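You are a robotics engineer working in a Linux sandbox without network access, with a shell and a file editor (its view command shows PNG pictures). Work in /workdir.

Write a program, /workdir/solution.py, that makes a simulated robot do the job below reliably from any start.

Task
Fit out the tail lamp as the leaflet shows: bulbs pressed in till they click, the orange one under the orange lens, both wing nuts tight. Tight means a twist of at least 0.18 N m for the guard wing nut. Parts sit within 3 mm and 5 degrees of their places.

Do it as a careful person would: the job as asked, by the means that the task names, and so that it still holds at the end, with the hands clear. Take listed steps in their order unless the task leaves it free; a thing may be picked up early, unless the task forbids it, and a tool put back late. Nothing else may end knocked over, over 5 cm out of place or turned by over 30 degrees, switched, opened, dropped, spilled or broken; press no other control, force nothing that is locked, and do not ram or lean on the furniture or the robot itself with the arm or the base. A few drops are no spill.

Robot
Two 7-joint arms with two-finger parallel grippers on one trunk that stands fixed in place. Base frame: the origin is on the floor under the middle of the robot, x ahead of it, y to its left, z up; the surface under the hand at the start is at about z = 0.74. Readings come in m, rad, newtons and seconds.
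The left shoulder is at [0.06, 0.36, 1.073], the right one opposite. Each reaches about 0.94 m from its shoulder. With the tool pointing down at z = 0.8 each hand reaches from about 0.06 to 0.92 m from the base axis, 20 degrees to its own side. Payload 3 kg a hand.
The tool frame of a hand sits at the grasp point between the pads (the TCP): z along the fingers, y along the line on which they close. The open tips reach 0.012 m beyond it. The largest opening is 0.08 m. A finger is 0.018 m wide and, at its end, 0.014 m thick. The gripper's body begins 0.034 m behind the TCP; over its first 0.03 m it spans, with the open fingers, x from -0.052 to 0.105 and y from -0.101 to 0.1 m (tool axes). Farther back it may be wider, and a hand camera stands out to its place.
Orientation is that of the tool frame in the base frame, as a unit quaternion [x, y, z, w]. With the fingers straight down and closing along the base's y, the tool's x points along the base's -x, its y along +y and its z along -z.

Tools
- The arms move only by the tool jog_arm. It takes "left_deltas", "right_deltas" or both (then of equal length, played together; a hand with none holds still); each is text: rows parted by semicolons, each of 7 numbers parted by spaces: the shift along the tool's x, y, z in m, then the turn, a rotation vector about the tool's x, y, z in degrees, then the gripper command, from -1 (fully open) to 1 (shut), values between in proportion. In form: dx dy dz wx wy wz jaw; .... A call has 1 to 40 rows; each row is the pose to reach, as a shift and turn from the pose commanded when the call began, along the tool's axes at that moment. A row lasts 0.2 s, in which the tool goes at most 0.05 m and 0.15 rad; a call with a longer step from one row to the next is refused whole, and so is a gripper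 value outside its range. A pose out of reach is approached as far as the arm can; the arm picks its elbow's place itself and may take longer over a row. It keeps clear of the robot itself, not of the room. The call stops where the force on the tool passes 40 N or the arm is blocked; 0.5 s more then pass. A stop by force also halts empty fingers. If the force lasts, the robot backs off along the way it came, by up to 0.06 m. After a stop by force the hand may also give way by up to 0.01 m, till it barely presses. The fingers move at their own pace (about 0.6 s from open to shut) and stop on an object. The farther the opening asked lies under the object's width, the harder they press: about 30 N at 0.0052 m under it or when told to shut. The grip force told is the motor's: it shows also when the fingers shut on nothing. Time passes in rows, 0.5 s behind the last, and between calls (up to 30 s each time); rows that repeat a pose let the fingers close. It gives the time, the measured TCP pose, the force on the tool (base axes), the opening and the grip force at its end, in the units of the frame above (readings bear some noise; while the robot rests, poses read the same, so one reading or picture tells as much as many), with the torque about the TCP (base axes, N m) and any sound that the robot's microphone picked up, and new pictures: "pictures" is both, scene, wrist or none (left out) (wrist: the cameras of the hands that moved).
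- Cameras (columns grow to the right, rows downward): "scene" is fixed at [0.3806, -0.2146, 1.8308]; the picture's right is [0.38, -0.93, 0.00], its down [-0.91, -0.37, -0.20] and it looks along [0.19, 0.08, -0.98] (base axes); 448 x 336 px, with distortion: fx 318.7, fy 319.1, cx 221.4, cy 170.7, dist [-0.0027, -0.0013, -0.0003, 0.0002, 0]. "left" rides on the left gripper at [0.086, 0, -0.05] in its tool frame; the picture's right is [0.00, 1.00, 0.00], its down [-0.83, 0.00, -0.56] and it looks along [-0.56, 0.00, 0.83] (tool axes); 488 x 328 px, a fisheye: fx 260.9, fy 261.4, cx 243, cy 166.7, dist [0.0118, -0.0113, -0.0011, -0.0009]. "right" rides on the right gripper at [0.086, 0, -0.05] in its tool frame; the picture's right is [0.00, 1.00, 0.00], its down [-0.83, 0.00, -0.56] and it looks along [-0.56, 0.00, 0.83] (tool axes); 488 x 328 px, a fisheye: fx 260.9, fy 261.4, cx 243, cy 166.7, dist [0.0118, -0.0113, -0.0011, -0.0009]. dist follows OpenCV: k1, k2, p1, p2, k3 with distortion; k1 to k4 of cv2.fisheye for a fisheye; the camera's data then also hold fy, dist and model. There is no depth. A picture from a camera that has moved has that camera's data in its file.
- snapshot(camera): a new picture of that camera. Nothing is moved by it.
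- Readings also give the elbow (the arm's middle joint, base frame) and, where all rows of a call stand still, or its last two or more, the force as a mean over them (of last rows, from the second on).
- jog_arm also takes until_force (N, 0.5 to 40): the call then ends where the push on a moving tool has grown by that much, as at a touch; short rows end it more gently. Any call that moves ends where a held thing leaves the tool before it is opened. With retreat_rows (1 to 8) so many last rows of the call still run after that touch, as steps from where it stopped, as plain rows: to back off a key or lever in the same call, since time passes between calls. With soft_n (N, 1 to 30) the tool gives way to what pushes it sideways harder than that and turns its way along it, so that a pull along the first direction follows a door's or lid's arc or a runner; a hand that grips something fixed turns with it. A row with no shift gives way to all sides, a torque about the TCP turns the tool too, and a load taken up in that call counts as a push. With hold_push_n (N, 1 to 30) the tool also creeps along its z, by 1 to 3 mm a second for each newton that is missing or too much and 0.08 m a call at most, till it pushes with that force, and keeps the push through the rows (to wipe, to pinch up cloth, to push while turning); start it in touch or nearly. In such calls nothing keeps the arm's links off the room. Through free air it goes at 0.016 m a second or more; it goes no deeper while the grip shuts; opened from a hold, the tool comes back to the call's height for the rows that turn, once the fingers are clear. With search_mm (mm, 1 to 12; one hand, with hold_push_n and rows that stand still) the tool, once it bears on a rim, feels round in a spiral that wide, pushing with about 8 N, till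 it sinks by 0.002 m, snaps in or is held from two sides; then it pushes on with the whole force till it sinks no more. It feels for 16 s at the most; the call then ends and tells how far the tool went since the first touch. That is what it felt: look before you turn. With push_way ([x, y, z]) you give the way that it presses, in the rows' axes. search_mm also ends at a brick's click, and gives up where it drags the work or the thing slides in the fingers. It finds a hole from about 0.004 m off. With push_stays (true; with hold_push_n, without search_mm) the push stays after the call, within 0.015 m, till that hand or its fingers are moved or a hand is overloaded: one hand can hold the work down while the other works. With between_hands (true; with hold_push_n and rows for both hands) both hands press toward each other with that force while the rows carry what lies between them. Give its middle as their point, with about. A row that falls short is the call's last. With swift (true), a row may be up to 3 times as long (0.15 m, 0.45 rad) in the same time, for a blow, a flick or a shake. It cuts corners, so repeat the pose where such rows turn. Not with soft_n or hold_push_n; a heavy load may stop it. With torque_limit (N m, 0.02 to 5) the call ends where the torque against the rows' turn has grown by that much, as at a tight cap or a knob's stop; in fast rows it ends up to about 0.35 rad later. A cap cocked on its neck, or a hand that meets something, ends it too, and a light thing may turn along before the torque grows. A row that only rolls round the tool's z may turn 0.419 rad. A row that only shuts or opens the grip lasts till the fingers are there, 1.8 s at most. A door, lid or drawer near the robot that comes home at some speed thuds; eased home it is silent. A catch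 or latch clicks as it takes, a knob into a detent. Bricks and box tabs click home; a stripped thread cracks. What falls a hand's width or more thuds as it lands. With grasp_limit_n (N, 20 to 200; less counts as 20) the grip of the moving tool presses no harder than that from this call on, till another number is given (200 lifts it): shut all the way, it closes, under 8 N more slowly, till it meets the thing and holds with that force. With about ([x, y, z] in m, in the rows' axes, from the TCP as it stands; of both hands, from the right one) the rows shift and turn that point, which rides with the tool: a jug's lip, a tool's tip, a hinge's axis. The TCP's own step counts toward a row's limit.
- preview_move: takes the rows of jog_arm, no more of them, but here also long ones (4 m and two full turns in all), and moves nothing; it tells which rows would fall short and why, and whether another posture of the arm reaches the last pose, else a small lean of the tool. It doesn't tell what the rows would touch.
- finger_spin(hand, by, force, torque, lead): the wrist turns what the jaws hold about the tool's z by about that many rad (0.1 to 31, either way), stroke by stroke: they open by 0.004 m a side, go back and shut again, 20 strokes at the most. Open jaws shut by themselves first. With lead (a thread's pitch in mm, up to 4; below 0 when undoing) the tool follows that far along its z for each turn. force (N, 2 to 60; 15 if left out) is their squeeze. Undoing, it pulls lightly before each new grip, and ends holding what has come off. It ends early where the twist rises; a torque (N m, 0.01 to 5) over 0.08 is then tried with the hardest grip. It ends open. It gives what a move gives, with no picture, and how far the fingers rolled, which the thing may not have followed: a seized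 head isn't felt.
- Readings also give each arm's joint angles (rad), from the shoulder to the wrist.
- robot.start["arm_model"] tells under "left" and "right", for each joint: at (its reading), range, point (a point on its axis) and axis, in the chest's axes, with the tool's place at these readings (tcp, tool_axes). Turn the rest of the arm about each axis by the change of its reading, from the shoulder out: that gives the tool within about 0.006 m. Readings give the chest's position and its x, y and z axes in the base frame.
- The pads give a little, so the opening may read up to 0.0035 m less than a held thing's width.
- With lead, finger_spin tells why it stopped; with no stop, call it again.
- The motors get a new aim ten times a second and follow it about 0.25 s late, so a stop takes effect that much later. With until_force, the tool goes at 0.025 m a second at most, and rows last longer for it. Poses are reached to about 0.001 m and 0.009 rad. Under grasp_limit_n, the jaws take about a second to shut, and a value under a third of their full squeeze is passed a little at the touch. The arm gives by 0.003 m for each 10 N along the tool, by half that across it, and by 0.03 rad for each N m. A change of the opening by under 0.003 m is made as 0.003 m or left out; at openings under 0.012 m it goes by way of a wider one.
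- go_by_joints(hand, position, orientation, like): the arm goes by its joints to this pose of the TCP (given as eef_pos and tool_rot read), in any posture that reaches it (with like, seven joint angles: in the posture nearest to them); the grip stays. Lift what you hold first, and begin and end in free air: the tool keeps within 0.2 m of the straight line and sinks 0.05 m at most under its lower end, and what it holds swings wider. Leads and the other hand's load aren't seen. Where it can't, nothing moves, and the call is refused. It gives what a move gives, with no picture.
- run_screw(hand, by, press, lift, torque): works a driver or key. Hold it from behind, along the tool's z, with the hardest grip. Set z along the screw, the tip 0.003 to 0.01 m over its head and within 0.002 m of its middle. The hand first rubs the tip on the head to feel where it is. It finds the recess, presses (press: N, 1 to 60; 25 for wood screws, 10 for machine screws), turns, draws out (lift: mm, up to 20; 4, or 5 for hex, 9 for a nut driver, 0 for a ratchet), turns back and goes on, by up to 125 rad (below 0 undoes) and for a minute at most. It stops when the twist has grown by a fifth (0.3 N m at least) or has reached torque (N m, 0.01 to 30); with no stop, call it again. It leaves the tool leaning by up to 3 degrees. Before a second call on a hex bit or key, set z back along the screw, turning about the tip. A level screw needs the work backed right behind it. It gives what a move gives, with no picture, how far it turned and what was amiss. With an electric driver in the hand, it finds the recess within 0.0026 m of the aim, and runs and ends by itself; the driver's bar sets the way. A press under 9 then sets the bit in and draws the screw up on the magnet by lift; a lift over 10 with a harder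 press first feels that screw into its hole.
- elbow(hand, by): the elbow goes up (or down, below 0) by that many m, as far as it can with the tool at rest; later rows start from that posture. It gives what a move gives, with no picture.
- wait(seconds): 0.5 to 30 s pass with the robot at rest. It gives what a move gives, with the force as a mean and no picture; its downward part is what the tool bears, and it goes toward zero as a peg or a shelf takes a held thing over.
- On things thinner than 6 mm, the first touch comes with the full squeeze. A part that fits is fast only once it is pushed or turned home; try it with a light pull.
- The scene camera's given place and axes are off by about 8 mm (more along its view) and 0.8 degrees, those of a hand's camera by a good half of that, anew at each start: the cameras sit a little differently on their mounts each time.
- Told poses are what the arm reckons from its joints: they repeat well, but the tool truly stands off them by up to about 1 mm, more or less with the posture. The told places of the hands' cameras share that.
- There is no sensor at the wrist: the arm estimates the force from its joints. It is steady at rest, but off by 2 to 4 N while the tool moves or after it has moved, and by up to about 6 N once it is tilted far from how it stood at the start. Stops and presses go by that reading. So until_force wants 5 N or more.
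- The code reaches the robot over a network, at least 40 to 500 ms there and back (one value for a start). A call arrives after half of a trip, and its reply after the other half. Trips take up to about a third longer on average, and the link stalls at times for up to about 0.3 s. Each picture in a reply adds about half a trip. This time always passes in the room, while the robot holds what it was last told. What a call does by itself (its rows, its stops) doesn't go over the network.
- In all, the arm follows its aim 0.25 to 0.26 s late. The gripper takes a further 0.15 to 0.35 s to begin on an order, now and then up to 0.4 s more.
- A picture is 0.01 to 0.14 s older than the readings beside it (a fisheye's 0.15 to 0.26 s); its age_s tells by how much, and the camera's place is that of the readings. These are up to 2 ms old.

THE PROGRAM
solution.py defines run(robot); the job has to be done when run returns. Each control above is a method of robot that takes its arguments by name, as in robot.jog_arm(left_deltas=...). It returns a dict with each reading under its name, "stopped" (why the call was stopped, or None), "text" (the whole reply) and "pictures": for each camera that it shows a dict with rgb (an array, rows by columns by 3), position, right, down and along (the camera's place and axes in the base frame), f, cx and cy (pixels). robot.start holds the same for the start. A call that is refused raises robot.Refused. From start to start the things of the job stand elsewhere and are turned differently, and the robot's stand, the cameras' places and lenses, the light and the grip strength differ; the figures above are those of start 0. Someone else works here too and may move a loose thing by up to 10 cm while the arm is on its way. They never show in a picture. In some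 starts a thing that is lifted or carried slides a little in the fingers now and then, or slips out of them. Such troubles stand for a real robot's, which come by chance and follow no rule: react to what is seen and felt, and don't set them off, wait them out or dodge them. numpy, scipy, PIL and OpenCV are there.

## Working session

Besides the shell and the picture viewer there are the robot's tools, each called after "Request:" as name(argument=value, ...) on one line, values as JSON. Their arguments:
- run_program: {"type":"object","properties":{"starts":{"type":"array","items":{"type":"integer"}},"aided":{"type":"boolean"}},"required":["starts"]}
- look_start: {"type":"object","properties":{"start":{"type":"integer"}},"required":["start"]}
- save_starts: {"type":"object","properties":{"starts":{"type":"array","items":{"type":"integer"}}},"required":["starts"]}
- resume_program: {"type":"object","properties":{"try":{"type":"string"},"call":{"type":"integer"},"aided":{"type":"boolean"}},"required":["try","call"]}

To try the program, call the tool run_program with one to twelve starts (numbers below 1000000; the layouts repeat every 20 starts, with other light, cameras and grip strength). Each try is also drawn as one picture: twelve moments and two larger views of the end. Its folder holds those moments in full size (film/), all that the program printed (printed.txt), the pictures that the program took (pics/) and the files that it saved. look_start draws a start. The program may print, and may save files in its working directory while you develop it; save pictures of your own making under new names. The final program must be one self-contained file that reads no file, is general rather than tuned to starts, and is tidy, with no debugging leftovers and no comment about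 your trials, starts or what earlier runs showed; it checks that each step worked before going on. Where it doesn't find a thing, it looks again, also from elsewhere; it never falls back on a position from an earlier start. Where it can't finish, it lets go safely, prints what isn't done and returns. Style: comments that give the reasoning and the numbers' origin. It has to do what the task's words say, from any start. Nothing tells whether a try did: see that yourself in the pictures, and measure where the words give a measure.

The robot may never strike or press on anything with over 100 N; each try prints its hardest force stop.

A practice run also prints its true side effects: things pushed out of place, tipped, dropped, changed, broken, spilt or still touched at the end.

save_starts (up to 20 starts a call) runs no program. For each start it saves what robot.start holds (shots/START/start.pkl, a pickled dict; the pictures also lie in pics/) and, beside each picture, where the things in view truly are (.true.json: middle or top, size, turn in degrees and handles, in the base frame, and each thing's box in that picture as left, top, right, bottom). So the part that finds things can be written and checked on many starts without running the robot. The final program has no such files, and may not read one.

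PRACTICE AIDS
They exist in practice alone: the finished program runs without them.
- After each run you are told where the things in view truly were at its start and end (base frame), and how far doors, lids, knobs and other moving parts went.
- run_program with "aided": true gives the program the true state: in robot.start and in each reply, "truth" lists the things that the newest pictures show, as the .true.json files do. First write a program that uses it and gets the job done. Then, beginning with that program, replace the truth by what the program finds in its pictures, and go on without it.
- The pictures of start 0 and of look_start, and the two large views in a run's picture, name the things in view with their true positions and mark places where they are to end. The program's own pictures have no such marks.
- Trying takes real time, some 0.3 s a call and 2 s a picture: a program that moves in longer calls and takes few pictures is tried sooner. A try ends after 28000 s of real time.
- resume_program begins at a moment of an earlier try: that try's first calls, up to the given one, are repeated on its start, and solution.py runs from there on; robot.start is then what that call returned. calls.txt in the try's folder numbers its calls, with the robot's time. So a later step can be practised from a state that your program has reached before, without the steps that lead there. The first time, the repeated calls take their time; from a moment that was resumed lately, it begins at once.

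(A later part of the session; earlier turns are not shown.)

View /workdir/v/m.png

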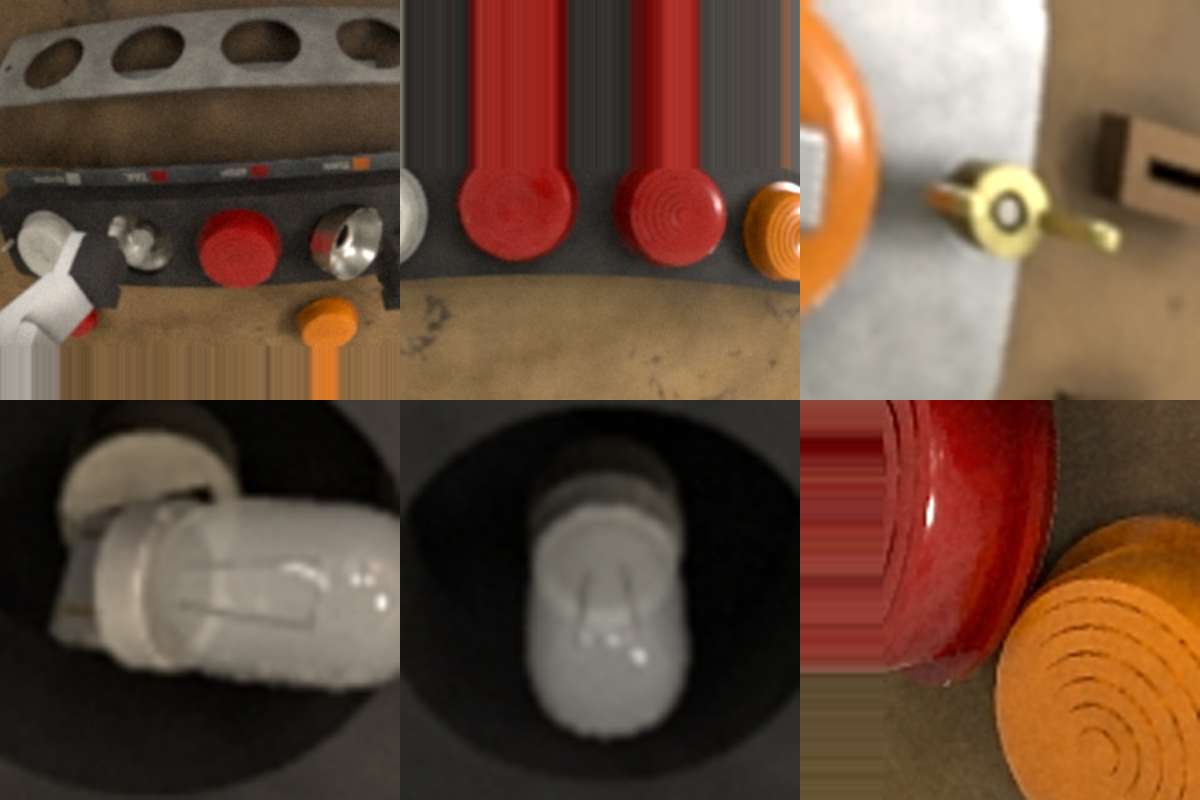

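```bash
cd /workdir && wc -l src/*.py && cat src/a_base.py src/ba_view.py
```

```text
  138 src/a_base.py
  106 src/ba_view.py
  240 src/bb_parts.py
  249 src/c_hand.py
   93 src/d_lamp.py
  179 src/e_bench.py
  150 src/f_grasps.py
  269 src/g_worker.py
  329 src/h_steps.py
   13 src/z_run.py
 1766 total
"""Fit out the tail lamp in the leaflet's order: bulbs, reflector bowls, lenses, guard, wing nuts."""
from contextlib import suppress
from copy import copy
from dataclasses import dataclass, replace
from functools import cached_property, lru_cache
from itertools import chain, product

import cv2
import numpy as np
from scipy.optimize import least_squares
from scipy.spatial.transform import Rotation

# ------------------------------------------------------------------------------------------------
# Geometry. Lengths are in metres and angles in degrees.
# ------------------------------------------------------------------------------------------------

MM = 0.001
X, Y, Z = np.eye(3)
DOWN = np.diag([-1.0, 1.0, -1.0])  # fingers straight down, camera on the robot's side


def unit(v):
    return np.asarray(v, float) / max(np.linalg.norm(v), 1e-12)


def turn(axis, degrees):
    return Rotation.from_rotvec(np.radians(degrees) * unit(axis)).as_matrix()


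def way(degrees):
    """The level direction with this bearing."""
    return turn(Z, degrees)[:, 0]


def bearing(v):
    return np.degrees(np.arctan2(v[1], v[0]))


def angle_between(a, b):
    return np.degrees(np.arccos(np.clip(unit(a) @ unit(b), -1, 1)))


def wrap(degrees, period=360):
    return (degrees + period / 2) % period - period / 2


def frame(x, z):
    """The axes whose z is as given and whose x lies nearest to the one given."""
    z = unit(z)
    x = unit(x - z * (x @ z))
    return np.column_stack([x, np.cross(z, x), z])


def tool(yaw, lean=0.0, toward=0.0):
    """DOWN turned by yaw, then leant so that the fingers point that far toward a bearing."""
    return turn(way(toward - 90), lean) @ turn(Z, yaw) @ DOWN


def level_distance(a, b):
    return np.hypot(a[0] - b[0], a[1] - b[1])


def across(v, line):
    """How far v reaches square to the line."""
    return np.linalg.norm(np.cross(v, unit(line)))


def at_height(point, z):
    return np.array([point[0], point[1], z])


@dataclass(eq=False)
class Block:
    """A box whose edges along its own z are rounded; fully rounded, it is a cylinder."""
    centre: np.ndarray
    axes: np.ndarray
    half: np.ndarray
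    rounding: float = 0.0

    def placed(self, origin, axes):
        return Block(origin + axes @ self.centre, axes @ self.axes, self.half, self.rounding)

    def grown(self, margin):
        return Block(self.centre, self.axes, self.half + margin, self.rounding)

    def distance(self, points):
        """From the points to the block; below 0 inside it."""
        q = np.abs((points - self.centre) @ self.axes) - self.half
        x, y = q[..., 0] + self.rounding, q[..., 1] + self.rounding
        side = np.hypot(np.maximum(x, 0), np.maximum(y, 0)) + np.minimum(np.maximum(x, y), 0) - self.rounding
        end = q[..., 2]
        return np.hypot(np.maximum(side, 0), np.maximum(end, 0)) + np.minimum(np.maximum(side, end), 0)

    def crossed(self, origin, rays):
        """Which of the rays (3 by n) from the origin meet the box."""
        start = (origin - self.centre) @ self.axes
        rate = 1 / (self.axes.T.astype(np.float32) @ rays + 1e-12)
        middle = rate * -start[:, None].astype(np.float32)
        spread = np.abs(rate) * self.half[:, None].astype(np.float32)
        return np.maximum((middle - spread).max(0), 0) < (middle + spread).min(0)

    def skin(self, step):
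        """Points all over the surface, about a step apart."""
        lines = [np.linspace(-h, h, int(np.ceil(2 * h / step)) + 1) for h in self.half]
        local = np.stack(np.meshgrid(*lines), -1).reshape(-1, 3)
        local = local[np.isclose(np.abs(local), self.half).any(1)]
        core = np.clip(local[:, :2], self.rounding - self.half[:2], self.half[:2] - self.rounding)
        out = local[:, :2] - core
        local[:, :2] = core + out * np.minimum(1, self.rounding / (np.hypot(*out.T) + 1e-12))[:, None]
        return self.centre + local @ self.axes.T


def block(xs, ys, zs, rounding=0):
    """A block from its bounds in mm."""
    bounds = np.array([xs, ys, zs]) * MM
    return Block(bounds.mean(1), np.eye(3), np.ptp(bounds, axis=1) / 2, rounding * MM)


def distances(points, blocks, cap):
    """From each point to the nearest block, up to the cap."""
    flat = points.reshape(-1, 3)
    nearest = np.full(len(flat), cap)
    for b in blocks:
        bound, near = np.abs(b.axes) @ b.half + cap, np.arange(len(flat))
        for axis in (2, 1, 0):
            near = near[np.abs(flat[near, axis] - b.centre[axis]) < bound[axis]]
        nearest[near] = np.minimum(nearest[near], b.distance(flat[near]))
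    return nearest.reshape(points.shape[:-1])


class Trouble(Exception):
    """One attempt at a step went wrong; the step looks again and may be tried anew."""


class Refusal(Trouble):
    """The robot would not make a move, and stands as before."""


# ------------------------------------------------------------------------------------------------
# Pictures
# ------------------------------------------------------------------------------------------------

CAMERA_AT = np.array([0.086, 0.0, -0.05])  # place and line of sight of a hand camera, tool axes
CAMERA_ALONG = np.array([-0.5625, 0.0, 0.8268])


class View:
    """A fisheye picture of a hand's camera, with that camera's calibration applied."""

    def __init__(self, picture, mount, dark_grey, bias):
        self.rgb = picture["rgb"].astype(np.float32)
        self.focal = np.array([picture["f"], picture["fy"]])
        self.centre = np.array([picture["cx"], picture["cy"]])
        self.bend = np.append(picture["dist"][::-1], 1.0)
        self.told_place = picture["position"] - bias
        told = np.column_stack([picture["right"], picture["down"], picture["along"]])
        self.told_axes = Rotation.from_matrix(told).as_matrix()
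        self.hidden = np.zeros(self.rgb.shape[:2], np.uint8)  # 1 where something else is in the way
        self.calibrate(mount, dark_grey)

    def calibrate(self, mount, dark_grey):
        """`mount` corrects the camera's told place (shift, turn); `dark_grey` is the housing's colour."""
        self.place = self.told_place + self.told_axes @ mount[:3]
        self.axes = self.told_axes @ Rotation.from_rotvec(mount[3:]).as_matrix()
        self.dark_grey, self.maps = dark_grey, {}

    def pixels(self, points):
        q = (np.asarray(points) - self.place) @ self.axes
        off_axis = np.hypot(q[..., 0], q[..., 1]) + 1e-12
        theta = np.arctan2(off_axis, q[..., 2])
        bent = theta * np.polyval(self.bend, np.minimum(theta * theta, 1.7))
        return q[..., :2] * (bent / off_axis)[..., None] * self.focal + self.centre

    def sample(self, image, points):
        """The image's values at a 2-D array of points in space; 0 outside the picture."""
        return lookup(image, self.pixels(points))

    @cached_property
    def rays(self):
        """The line of sight of every pixel in the camera's axes, 3 by n."""
        rows, columns = np.indices(self.hidden.shape).reshape(2, -1)
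        m = (np.column_stack([columns, rows]) - self.centre) / self.focal
        theta = bent = np.hypot(*m.T) + 1e-12
        for _ in range(3):
            theta = bent / np.polyval(self.bend, theta * theta)
        return np.vstack([m.T * np.sin(theta) / bent, np.cos(theta)]).astype(np.float32)

    def without(self, blocks):
        """The same picture, with all that lies in line with these blocks hidden."""
        rays, view = self.rays, copy(self)
        view.hidden = self.hidden.copy()
        for b in blocks:
            in_view = b.placed(-self.place @ self.axes, self.axes.T)
            view.hidden |= in_view.crossed(np.zeros(3), rays).reshape(view.hidden.shape)
        return view

    def unlikeness(self, colour):
        """How far each pixel is from a colour: about 0 on the part, over 2 on the wood round it.

        Colours are log ratios, with the housing as 0. In `warm` (red over blue) grey things lie
        within 0.1 of 0, the table at 0.2 to 0.45, the board near 0.5 and orange plastic over 1.
        """
        if colour not in self.maps:
            smooth = cv2.GaussianBlur(self.rgb, (0, 0), 0.6)
            r, g, b = np.log(smooth / self.dark_grey + 0.06).astype(np.float32).transpose(2, 0, 1)
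            warm = r - b
            grey = excess(warm, 0.04, 0.1) + excess(0.55, b, 0.2)
            orange = excess(1.25, warm, 0.28) + excess(r - g, 0.62, 0.1) + excess(0.9, r, 0.3)
            glint = excess(230, smooth.min(2), 20)  # burnt out, so without a colour
            self.maps[colour] = np.minimum(6, {
                "not wood": excess(warm, 0.04, 0.1),
                "grey": grey,
                "white": excess(warm, 0.04, 0.1) + excess(0.75, b, 0.2),
                "orange": orange,
                "orange and grey": cv2.morphologyEx(np.minimum(grey, orange), cv2.MORPH_OPEN, np.ones((3, 3))),
                "mirror": excess(warm, 0.08, 0.1) + excess(0.4, b, 0.4),
                "red": excess(0.9, r - g, 0.2),
                "brass": np.minimum(excess(0.35, (g - b) - 2 * (r - g), 0.12), glint),
            }[colour])
        return self.maps[colour]

    def likeness(self, colour):
        """+1 where a pixel has this colour, -1 where it hasn't, 0 where the view is blocked."""
        return np.clip(1.4 - self.unlikeness(colour), -1, 1) * (self.hidden == 0)


def excess(value, bound, scale):
    return np.maximum(value - bound, 0) / scale


def lookup(image, pixels):
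    if pixels.size == 0:
        return np.zeros(pixels.shape[:-1], image.dtype)
    pixels = pixels.astype(np.float32)
    return cv2.remap(image, pixels[..., 0], pixels[..., 1], cv2.INTER_LINEAR)


def grid(centre, half_x, half_y, step):
    """A level lattice of points: rows run along x and columns along y."""
    gx, gy = np.meshgrid(np.arange(-half_x, half_x + 1e-9, step),
                         np.arange(-half_y, half_y + 1e-9, step), indexing="ij")
    return np.stack([gx, gy, 0 * gx], -1) + centre
```

```bash
cd /workdir && cat src/bb_parts.py src/c_hand.py
```

```text
# ------------------------------------------------------------------------------------------------
# The parts' shapes (in mm, measured from pictures and with the fingers), and their fit to pictures
# ------------------------------------------------------------------------------------------------

SOCKET_YS = (0.126, 0.042, -0.042, -0.126)  # along the lamp, from its left end
STUD_Y = 0.177


def turned(*rings, y=0):
    """The corners of a round body, from (radius, height) pairs."""
    circle = np.exp(2j * np.pi * np.arange(32) / 32)
    return np.array([(r * c.real, y + r * c.imag, z) for r, z in rings for c in circle]) * MM


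def box(xs, ys, zs):
    return np.array(list(product(xs, ys, zs)), float) * MM


def wing(side):
    edge = ((6, -8.5), (11.7, -4.5), (16, 2.3), (15.2, 7.3), (12.6, 9.5), (8, 6.8), (5.1, 0))
    return np.array([(side * x, y, z) for x, z in edge for y in (-1.5, 1.5)]) * MM


def bar(xs, half_length, zs):
    """A long box in pieces, since a fisheye bends its edges."""
    ys = np.linspace(-half_length, half_length, 9)
    return [(box(xs, pair, zs), 1) for pair in zip(ys, ys[1:])]


def slab(half_width, half_length, rounding, zs):
    """A long box with rounded corners."""
    x, y, rings = half_width - rounding, half_length - rounding, [(rounding, z) for z in zs]
    ends = [np.vstack([turned(*rings, y=end) + side * MM * X for side in (-x, x)]) for end in (-y, y)]
    return bar((-half_width, half_width), y, zs) + [(corners, 1) for corners in ends]


def guard_pieces():
    holes = [(turned((29.3, -18), y=y / MM), 0) for y in SOCKET_YS]
    return slab(40, 188, 12, (-19, -17)) + holes + bar((-7, 7), 140, (13, 19))


@dataclass(eq=False)
class Kind:
    """A kind of part. Its frame has its origin in its middle and z up as it sits in the lamp."""
    name: str
    count: int
    colour: str  # of its outline
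    mark: str  # the colour that tells it from other kinds
    pieces: list  # convex bodies, as (corners, 1), and holes through those before, as (corners, 0)
    blocks: list  # what the hands must keep clear of
    rests: list  # how it can lie: (axes, height of its middle over the surface)
    yaws: range  # the turns at which it is looked for
    jolts: list  # turns in its own frame that lead from one likely wrong fit to the right one
    least_fill: float = -0.1  # see Part.filled
    grip: float = 25  # N


def bulb_kind(name, count, colour, mark, least_fill):
    glass = turned((7.5, -7), (9.8, -3), (10, 0), (10, 14), (8.9, 18.5), (5.2, 22), (0, 23))
    pieces = [(box((-7.5, 7.5), (-1.7, 1.7), (-23, -12)), 1), (turned((10, -12.5), (10, -7)), 1), (glass, 1)]
    blocks = [block((-10, 10), (-10, 10), (-12.5, 22), 10), block((-7, 7), (-7, 7), (-23, -12), 7)]
    jolts = [turn(X, 180), turn(Z, 60), turn(Z, -60), turn(X, 180) @ turn(Z, 90), turn(X, 25), turn(X, -25)]
    return Kind(name, count, colour, mark, pieces, blocks, [(turn(Y, 90), 0.010)], range(0, 360, 20), jolts, least_fill)


def round_kind(name, count, colour, pieces, blocks, height):
    jolts = [turn(way(b), 16) for b in range(0, 360, 90)]
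    return Kind(name, count, colour, colour, pieces, blocks, [(np.eye(3), height)], range(1), jolts)


def lens_kind(colour, count):
    pieces = [(turned((28.5, -15.5), (28.5, -9), (26, 11.5), (14, 14.6), (0, 15.5)), 1),
              (turned((33, -10), (33, -8)), 1)]
    blocks = [block((-28.5, 28.5), (-28.5, 28.5), (-15.5, 15.5), 28.5), block((-33, 33), (-33, 33), (-10, -8), 33)]
    return round_kind(f"{colour} lens", count, colour, pieces, blocks, 0.0155)


CLEAR_BULB = bulb_kind("clear bulb", 3, "grey", "grey", -0.1)
ORANGE_BULB = bulb_kind("orange bulb", 1, "orange and grey", "orange", -0.5)
ORANGE_LENS, RED_LENS, WHITE_LENS = lens_kind("orange", 1), lens_kind("red", 2), lens_kind("white", 1)
# A bowl's outer wall mirrors the wood, so only its mouth and the hole in its floor show.
BOWL = round_kind("bowl", 4, "mirror", [(turned((29, 11)), 1), (turned((11.5, -9)), 0)],
                  [block((-29, 29), (-29, 29), (-11, 11), 29)], 0.011)
GUARD = Kind("guard", 1, "grey", "grey", guard_pieces(),
             [block((-40, 40), (-188, 188), (-19, -17), 12), block((-7, 7), (-140, 140), (-17, 19))],
             [(np.eye(3), 0.019)], range(-90, 90, 3), [], grip=60)
# A nut lies on its body and one wing tip, rolled by 18 degrees, or on both tips, or stands on its base.
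NUT = Kind("wing nut", 2, "brass", "brass", [(turned((6.9, -9.5), (6.9, 0)), 1), (wing(1), 1), (wing(-1), 1)],
           [block((-7, 7), (-7, 7), (-9.5, 0), 7), block((-16, 16), (-1.5, 1.5), (-5, 9.5))],
           [(turn(X, 90) @ turn(Z, roll), 0.007) for roll in (-18, 18)]
           + [(turn(X, 120), 0.006), (np.eye(3), 0.0095)], range(0, 360, 20),
           [turn(Z, 36), turn(Z, -36), turn(X, 45), turn(X, -45), turn(Y, 45), turn(Y, -45), turn(X, 90),
            turn(X, -90), turn(Z, 90)])
# The housing on its label plate; the frame's origin is in its top.
LAMP_BODY = Kind("lamp", 1, "not wood", "not wood", slab(42, 190, 14, (-36, 0)) + bar((-56, 50), 194, (-38, -33)),
                 [], [], range(1), [])
BULBS, LENSES = (ORANGE_BULB, CLEAR_BULB), (ORANGE_LENS, RED_LENS, WHITE_LENS)
KINDS = (RED_LENS, ORANGE_LENS, GUARD, WHITE_LENS, BOWL, ORANGE_BULB, CLEAR_BULB, NUT)  # the plainest first


@dataclass(eq=False)
class Part:
    kind: Kind
    centre: np.ndarray
    axes: np.ndarray
    match: float = 0.0  # how well the pictures bear out its outline, 0 to 1

    def at(self, local):
        return self.centre + np.asarray(local) @ self.axes.T

    def placed(self, origin, axes):
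        return Part(self.kind, origin + axes @ self.centre, axes @ self.axes, self.match)

    def within(self, origin, axes):
        """The same part, told in another frame."""
        return self.placed(-origin @ axes, axes.T)

    @property
    def blocks(self):
        return [b.placed(self.centre, self.axes) for b in self.kind.blocks]

    @property
    def corners(self):
        return self.at(np.vstack([corners for corners, _ in self.kind.pieces]))

    @property
    def hull(self):
        """The corners of the whole part; those of a bowl leave out its wall."""
        return self.at(turned((29, -11), (29, 11))) if self.kind is BOWL else self.corners

    @property
    def skin(self):
        return np.vstack([b.skin(0.004) for b in self.blocks])

    @property
    def tilt(self):
        return angle_between(self.axes[:, 2], Z)

    def draw(self, shape, to_pixels):
        canvas = np.zeros(shape, np.uint8)
        for corners, solid in self.kind.pieces:
            hull = cv2.convexHull(np.round(to_pixels(self.at(corners)) * 16).astype(np.int32))
            cv2.fillConvexPoly(canvas, hull, solid, shift=4)
        return canvas

    def silhouette(self, view):
        return self.draw(view.hidden.shape, view.pixels)

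    def outline(self, view):
        """Points on the part's outline as this view sees it, with their outward normals in the picture."""
        points, normals = [], []
        for corners, solid in self.kind.pieces:
            corners = self.at(corners)
            uv = view.pixels(corners)
            ring = cv2.convexHull(uv.astype(np.float32), returnPoints=False)[:, 0]
            ring = np.append(ring, ring[0])
            sides = np.diff(uv[ring], axis=0)
            lengths = np.linalg.norm(sides, axis=1) + 1e-9
            along = np.append(0, np.cumsum(lengths))
            where = np.interp(np.arange(0, along[-1] - 1e-6, 2), along, np.arange(len(ring)))
            side, share = where.astype(int), (where % 1)[:, None]
            points.append(corners[ring[side]] * (1 - share) + corners[ring[side + 1]] * share)
            normals.append((sides / lengths[:, None])[side, ::-1] * [1, -1] * (1 if solid else -1))
        points, normals = np.concatenate(points), np.concatenate(normals)
        across = view.pixels(points)[:, None] + normals[:, None] * np.array([[-1.5], [2.5]])
        inside, outside = lookup(self.silhouette(view).astype(np.float32), across).T
        keep = (inside > 0.5) & (outside < 0.5)
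        return points[keep], normals[keep]

    def edges(self, view, reach):
        """The visible outline points, their normals, and where along these the picture's edge lies.

        Gives that distance in pixels and the edge's strength from 0 to 1.
        """
        points, normals = self.outline(view)
        steps = np.arange(-reach - 2, reach + 2.01, 0.25)
        across = view.pixels(points)[:, None] + normals[:, None] * steps[:, None]
        seen = lookup(1 - view.hidden, across[:, np.abs(steps) <= 2]).all(1)
        if not seen.any():
            return points[seen], normals[seen], np.zeros(0), np.zeros(0)
        profile = cv2.GaussianBlur(lookup(view.unlikeness(self.kind.colour), across[seen]), (0, 1), 2.0)
        rise = (profile[:, 12:-4] - profile[:, 4:-12]) * (1 - 0.3 * (steps[8:-8] / reach) ** 2)
        return points[seen], normals[seen], steps[8 + rise.argmax(1)], np.clip(rise.max(1) / 1.5 - 0.2, 0, 1)

    def visible(self, view):
        """The share of the part that lies in the picture and is not hidden."""
        return view.sample(1 - view.hidden, self.corners[None]).mean()

    def agreement(self, views):
        """The share of the visible outline that lies on an edge of the part's colour."""
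        miss, strength = np.hstack([self.edges(view, 4)[2:] for view in views])
        return np.sum(np.exp(-((miss - 0.3) / 1.6) ** 2) * (strength > 0.25)) / max(len(miss), 20)

    def filled(self, views):
        """+1 if the colour that marks its kind fills the part's silhouette, -1 if there is none of it."""
        values = np.concatenate([view.likeness(self.kind.mark)[self.silhouette(view) > view.hidden] for view in views])
        return values.sum() / max(len(values), 1)


def refine(part, views, slack=(0.02, 0.02, 0.02, 30, 30, 30), frame_axes=np.eye(3)):
    """Shifts and turns the part till its outline lies on the edges of its colour in all views.

    `slack` is how far it may be off along and about the frame's axes (m, degrees). One more unknown,
    an even swelling of the outline, keeps blur from being mistaken for nearness.
    """
    stiff = np.diag(np.r_[slack[:3], np.radians(slack[3:]), 0.1] ** -2.0)
    so_far = np.zeros(7)
    size = np.ptp(views[0].pixels(part.at(part.kind.pieces[-1][0])), axis=0).max()
    for reach in np.geomspace(np.clip(size / 7, 5, 16), 2, 7).round().tolist() + [2]:
        rows, misses, weights = [], [], []
        for view in views:
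            points, normals, miss, strength = part.edges(view, reach)
            nudges = [np.broadcast_to(a, points.shape) for a in frame_axes.T]
            nudges += [np.cross(a, points - part.centre) for a in frame_axes.T]
            motion = (view.pixels(points + 1e-5 * np.array(nudges)) - view.pixels(points)) / 1e-5
            rows.append(np.column_stack([*(motion * normals).sum(2), np.ones(len(points))]))
            misses.append(miss - so_far[6])
            weights.append(strength / (1 + (misses[-1] / (0.4 * reach)) ** 2))
        rows, misses, weights = np.concatenate(rows), np.concatenate(misses), np.concatenate(weights)
        step = np.linalg.solve(rows.T * weights @ rows + stiff, rows.T * weights @ misses - stiff @ so_far)
        so_far += step
        spin = Rotation.from_rotvec(frame_axes @ step[3:6]).as_matrix()
        part = Part(part.kind, part.centre + frame_axes @ step[:3], spin @ part.axes)
    part.match = part.agreement(views)
    return part


def settle(part, views):
    """Refines from the given pose, and from poses that are easily mistaken for the one found."""
    slack = (0.02, 0.02, 0.02, 30, 30, 30) if len(views) > 1 else (0.02, 0.02, 0.001, 5, 5, 30)
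    best = refine(part, views, slack)
    bulk = (part.corners.mean(0) - part.centre) @ part.axes
    for jolt in part.kind.jolts:
        if best.match < 0.85:
            axes = best.axes @ jolt
            other = refine(Part(part.kind, best.at(bulk) - axes @ bulk, axes), views, slack)
            best = other if other.match > best.match else best
    return best


# ------------------------------------------------------------------------------------------------
# Arms
# ------------------------------------------------------------------------------------------------

# The hand's shape in its tool frame: the gripper's body, a bracket, the camera and the wrist.
BODY_BLOCKS = [block((-20, 20), (-102, 102), (-110, -34)), block((-52, -20), (-16, 16), (-80, -45)),
               block((20, 112), (-13, 13), (-85, -50)), block((-48, 48), (-48, 48), (-160, -110), 48),
               block((-62, 62), (-62, 62), (-260, -160), 62)]
FINGERTIP = 0.012  # beyond the TCP


def finger_blocks(opening):
    """Both fingers in the tool frame; each slants outward from its pad up to the body."""
    w = opening / MM / 2
    return [block((-x, x), (side * (w + inner), side * (w + outer)), zs) for side in (1, -1)
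            for x, inner, outer, zs in ((9, 0, 14, (-8, 12)), (10, 3, 20, (-17, -8)), (11, 6, 27, (-34, -17)))]


def sighting(point, distance, axes):
    """The pose with these axes that has the point in the middle of the hand's picture."""
    return point - axes @ (CAMERA_AT + CAMERA_ALONG * distance), axes


class Hand:
    """One arm with its gripper and camera. A pose is (TCP, tool axes) in the base frame."""

    def __init__(self, robot, readings, name):
        self.robot, self.readings, self.name = robot, readings, name
        self.side = 1 if name == "left" else -1
        self.chest = np.array(readings["chest position"])
        self.model = {key: np.array(value) for key, value in readings["arm_model"][name].items()}
        self.shoulder = self.chest + self.model["point"][0]
        self.opening = self.width  # the opening last asked for
        self.held = None  # the part in the fingers, told in the tool frame
        self.heard = ""  # the sounds during this hand's moves
        # Set by calibration: the camera's seat and colour cast, and what this arm tells too much.
        self.mount, self.dark_grey, self.bias = np.zeros(6), np.ones(3), np.zeros(3)
        self.midline = 0.0  # the lamp's y; the hands rest 0.41 m to either side of it

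    def read(self, key):
        return self.readings[f"{self.name}_{key}"]

    @property
    def tcp(self):
        return self.read("eef_pos") - self.bias

    @property
    def axes(self):
        return Rotation.from_quat(self.read("tool_rot")).as_matrix()

    @property
    def width(self):
        return self.read("gripper_width")

    @property
    def blocks(self):
        return [b.placed(self.tcp, self.axes) for b in finger_blocks(self.width) + BODY_BLOCKS]

    def outward(self, point):
        return bearing(point - self.shoulder)

    def easy_yaw(self, point):
        """The yaw at which the last joint stands in the middle of its range of 328 degrees."""
        return self.outward(point) - 45 * self.side

    def lean_and_yaw(self, point, axes):
        """Splits an orientation; the yaw is unwrapped so that no turn runs through the joint's stop."""
        hinge = np.cross(-Z, axes[:, 2])
        lean = unit(hinge) * np.arctan2(np.linalg.norm(hinge), -axes[2, 2])
        yaw = bearing(Rotation.from_rotvec(-lean).as_matrix() @ axes @ DOWN[:, 0])
        easy = self.easy_yaw(point)
        return lean, easy + wrap(yaw - easy)

    def wring(self, point, axes):
        """How far the last joint stands from the middle of its range in this pose."""
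        return abs(self.lean_and_yaw(point, axes)[1] - self.easy_yaw(point))

    def within_reach(self, point, axes):
        """A quick test, from the arm's model.

        The wrist lies 0.21 m behind the TCP and 0.088 m off the tool's axis. Upper arm and forearm
        are 0.327 and 0.393 m long, and the forearm's own axis dips 12 degrees more. Fingers that point
        farther outward than that axis would make the wrist flip over. Far across the midline, the
        resting arm is in the way.
        """
        back = point - 0.21 * axes[:, 2] - self.shoulder
        wrist = back - 0.088 * unit(back - axes[:, 2] * (back @ axes[:, 2]))
        span = np.linalg.norm(wrist)
        if not 0.2 < span < 0.711 or self.side * (self.midline - point[1]) > 0.16:
            return False
        dip = np.degrees(np.arccos((span ** 2 + 0.393 ** 2 - 0.327 ** 2) / (2 * span * 0.393))) + 12
        lean = np.degrees(np.arctan2(axes[:, 2] @ way(bearing(wrist)), -axes[2, 2]))
        return lean < angle_between(wrist, -Z) - dip + 5 and self.wring(point, axes) + angle_between(axes[:, 2], -Z) < 154

    def pose_at(self, joints):
        """The pose at these joint angles (rad), by the robot's own model of the arm."""
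        model = self.model
        point, axes = model["tcp"], model["tool_axes"].T
        spins = Rotation.from_rotvec(model["axis"] * (joints - model["at"])[:, None]).as_matrix()
        for pivot, spin in zip(model["point"][::-1], spins[::-1]):
            point, axes = pivot + spin @ (point - pivot), spin @ axes
        return self.chest + point - self.bias, axes

    def posture(self, pose):
        """The joint angles for this pose, with the elbow straight up or nearly so; None if there are none."""
        point, axes = pose

        def misses(joints, upright):
            at, turned_to = self.pose_at(joints)
            return np.r_[at - point, 0.1 * (turned_to - axes).ravel(), upright * joints[2]]

        outward, (low, high) = self.outward(point), self.model["range"].T
        yaw = self.lean_and_yaw(point, axes)[1]
        guess = np.radians([-self.side * outward, 20, 0, 115, 0, 45, self.side * (yaw - outward)])
        joints = np.clip(guess, low + 0.1, high - 0.1)
        for upright in (0.05, 0.002):
            fit = least_squares(misses, joints, bounds=(low + 0.05, high - 0.05), ftol=1e-4, args=(upright,))
            joints = fit.x
            if np.abs(fit.fun[:-1]).max() < MM and abs(joints[2]) < 0.5:
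                return joints
        return None

    def swing_to(self, pose, joints, halvings=2):
        """Goes by the joints: straight moves alone let the elbow drift, till it meets the wall.

        Where the robot finds no way, it is given the same way in halves.
        """
        point, axes = pose
        try:
            stopped = self.call(self.robot.go_by_joints, hand=self.name, position=(point + self.bias).tolist(),
                                orientation=Rotation.from_matrix(axes).as_quat().tolist(), like=joints.tolist())
        except Refusal:
            if not halvings:
                raise
            midway = (self.read("joint angles") + joints) / 2
            self.swing_to(self.pose_at(midway), midway, halvings - 1)
            return self.swing_to(pose, joints, halvings - 1)
        if stopped:
            raise Trouble(f"the {self.name} hand did not get where it was sent ({stopped})")

    def steps(self, poses, stride=0.045, swing=8.0):
        """Cuts the way through the poses into rows of at most this stride and swing."""
        rows, (p0, r0) = [], (self.tcp, self.axes)
        for p1, r1 in poses:
            (lean0, yaw0), (lean1, yaw1) = self.lean_and_yaw(p0, r0), self.lean_and_yaw(p1, r1)
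            angle = np.degrees(np.linalg.norm(lean1 - lean0)) + abs(yaw1 - yaw0)
            count = int(max(1, np.ceil(np.linalg.norm(p1 - p0) / stride), np.ceil(angle / swing)))
            for f in np.arange(1, count + 1) / count:
                lean = Rotation.from_rotvec(lean0 + f * (lean1 - lean0)).as_matrix()
                rows.append((p0 + f * (p1 - p0), lean @ tool(yaw0 + f * (yaw1 - yaw0))))
            p0, r0 = p1, r1
        return rows

    def deltas(self, rows):
        p0, r0 = self.tcp, self.axes
        jaw = np.clip(1 - self.opening / 0.04, -1, 1)
        numbers = [[*(r0.T @ (p - p0)), *Rotation.from_matrix(r0.T @ r).as_rotvec(degrees=True), jaw]
                   for p, r in rows]
        return {f"{self.name}_deltas": ";".join(" ".join(f"{v:.5f}" for v in row) for row in numbers)}

    def call(self, control, **arguments):
        """One call; tells why it was stopped ('' if it wasn't)."""
        width = self.width
        try:
            reply = control(**arguments)
        except self.robot.Refused as refusal:
            raise Refusal(f"a move was refused: {refusal}")
        self.readings.clear()
        self.readings.update(reply)
        self.heard += str(reply.get("heard") or "")
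        stopped = reply["stopped"] or ""
        if self.held and ("left the tool" in stopped or self.width < 0.4 * width):
            name, self.held = self.held.kind.name, None
            raise Trouble(f"the {name} slipped out of the {self.name} hand")
        return stopped

    def play(self, rows, **options):
        for first in range(0, len(rows), 40):
            stopped = self.call(self.robot.jog_arm, **self.deltas(rows[first:first + 40]), **options)
            if stopped:
                return stopped
        return ""

    def move(self, *poses, stride=0.045):
        """Goes through free air. Each pose is told twice, so that the arm doesn't cut the corner."""
        stopped = self.play(self.steps([pose for pose in poses for _ in range(2)], stride))
        if not stopped and np.linalg.norm(self.tcp - poses[-1][0]) > 0.004:
            stopped = self.play(self.steps(poses[-1:] * 2, stride))  # a load had bent the arm at the start
        if stopped or np.linalg.norm(self.tcp - poses[-1][0]) > 0.008:
            raise Trouble(f"the {self.name} hand did not get where it was sent ({stopped or 'out of reach'})")

    def shift(self, by, stride=0.02):
        self.move((self.tcp + by, self.axes), stride=stride)

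    def roll(self, point, axes, degrees, swing=22.0, **options):
        """From this pose, turns about the tool's z alone, which may go faster than other turns."""
        angles = np.linspace(0, degrees, int(np.ceil(abs(degrees) / swing)) + 1)[1:]
        rows = self.steps([(point, axes)], 0.007) + [(point, axes @ turn(Z, angle)) for angle in angles]
        return self.play(rows, **options)

    def home_in(self, pose):
        """The joints stick a little, so the arm lands up to a millimetre off; it is sent again if so."""
        for _ in range(4):
            if np.linalg.norm(self.tcp - pose[0]) < 0.6 * MM:
                return
            self.play(self.steps([pose, pose]))

    def feel(self, pose, force=8, slowly=0.006):
        """Goes toward the pose till it touches; tells how far short it stopped.

        A stop takes effect 0.25 s late, so the last stretch goes at 7 mm/s, where that adds 6 N.
        """
        point, axes = pose
        rows = self.steps([(point + unit(self.tcp - point) * slowly, axes)], 0.004)
        rows += [(point + unit(self.tcp - point) * left, axes) for left in np.arange(0, slowly - 0.5 * MM, 1.4 * MM)[::-1]]
        self.play(rows, until_force=force)
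        return np.linalg.norm(self.tcp - point)

    def press(self):
        """Presses down till something snaps or the robot's limit of 40 N is near, and eases off again.

        The arm gives by 0.3 mm for each newton, so each step adds 7 N at most.
        """
        start, asked = self.tcp[2], 0.0
        while asked < 0.02 and "snap" not in self.heard and self.read("contact_force")[2] < 34:
            if self.play([(self.tcp - 2 * MM * Z, self.axes)]):
                return
            asked += 2 * MM
        self.play([(at_height(self.tcp, 2 * self.tcp[2] - start + asked), self.axes)])

    def stand(self, rows=1, **options):
        """Rows that don't move, for the grip or for the robot's own ways of pressing."""
        row = f"0 0 0 0 0 0 {np.clip(1 - self.opening / 0.04, -1, 1):.4f}"
        return self.call(self.robot.jog_arm, **{f"{self.name}_deltas": ";".join([row] * rows)}, **options)

    def shut(self, force):
        self.opening = 0.0
        self.stand(grasp_limit_n=force)

    def open(self, opening):
        self.held, self.opening = None, opening
        self.stand()

    def look(self):
        """A new picture, with the hand's own fingers and body masked."""
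        view = View(self.robot.snapshot(camera=self.name)["pictures"][self.name], self.mount, self.dark_grey, self.bias)
        return view.without([b.grown(2 * MM) for b in self.blocks[:7]])
```

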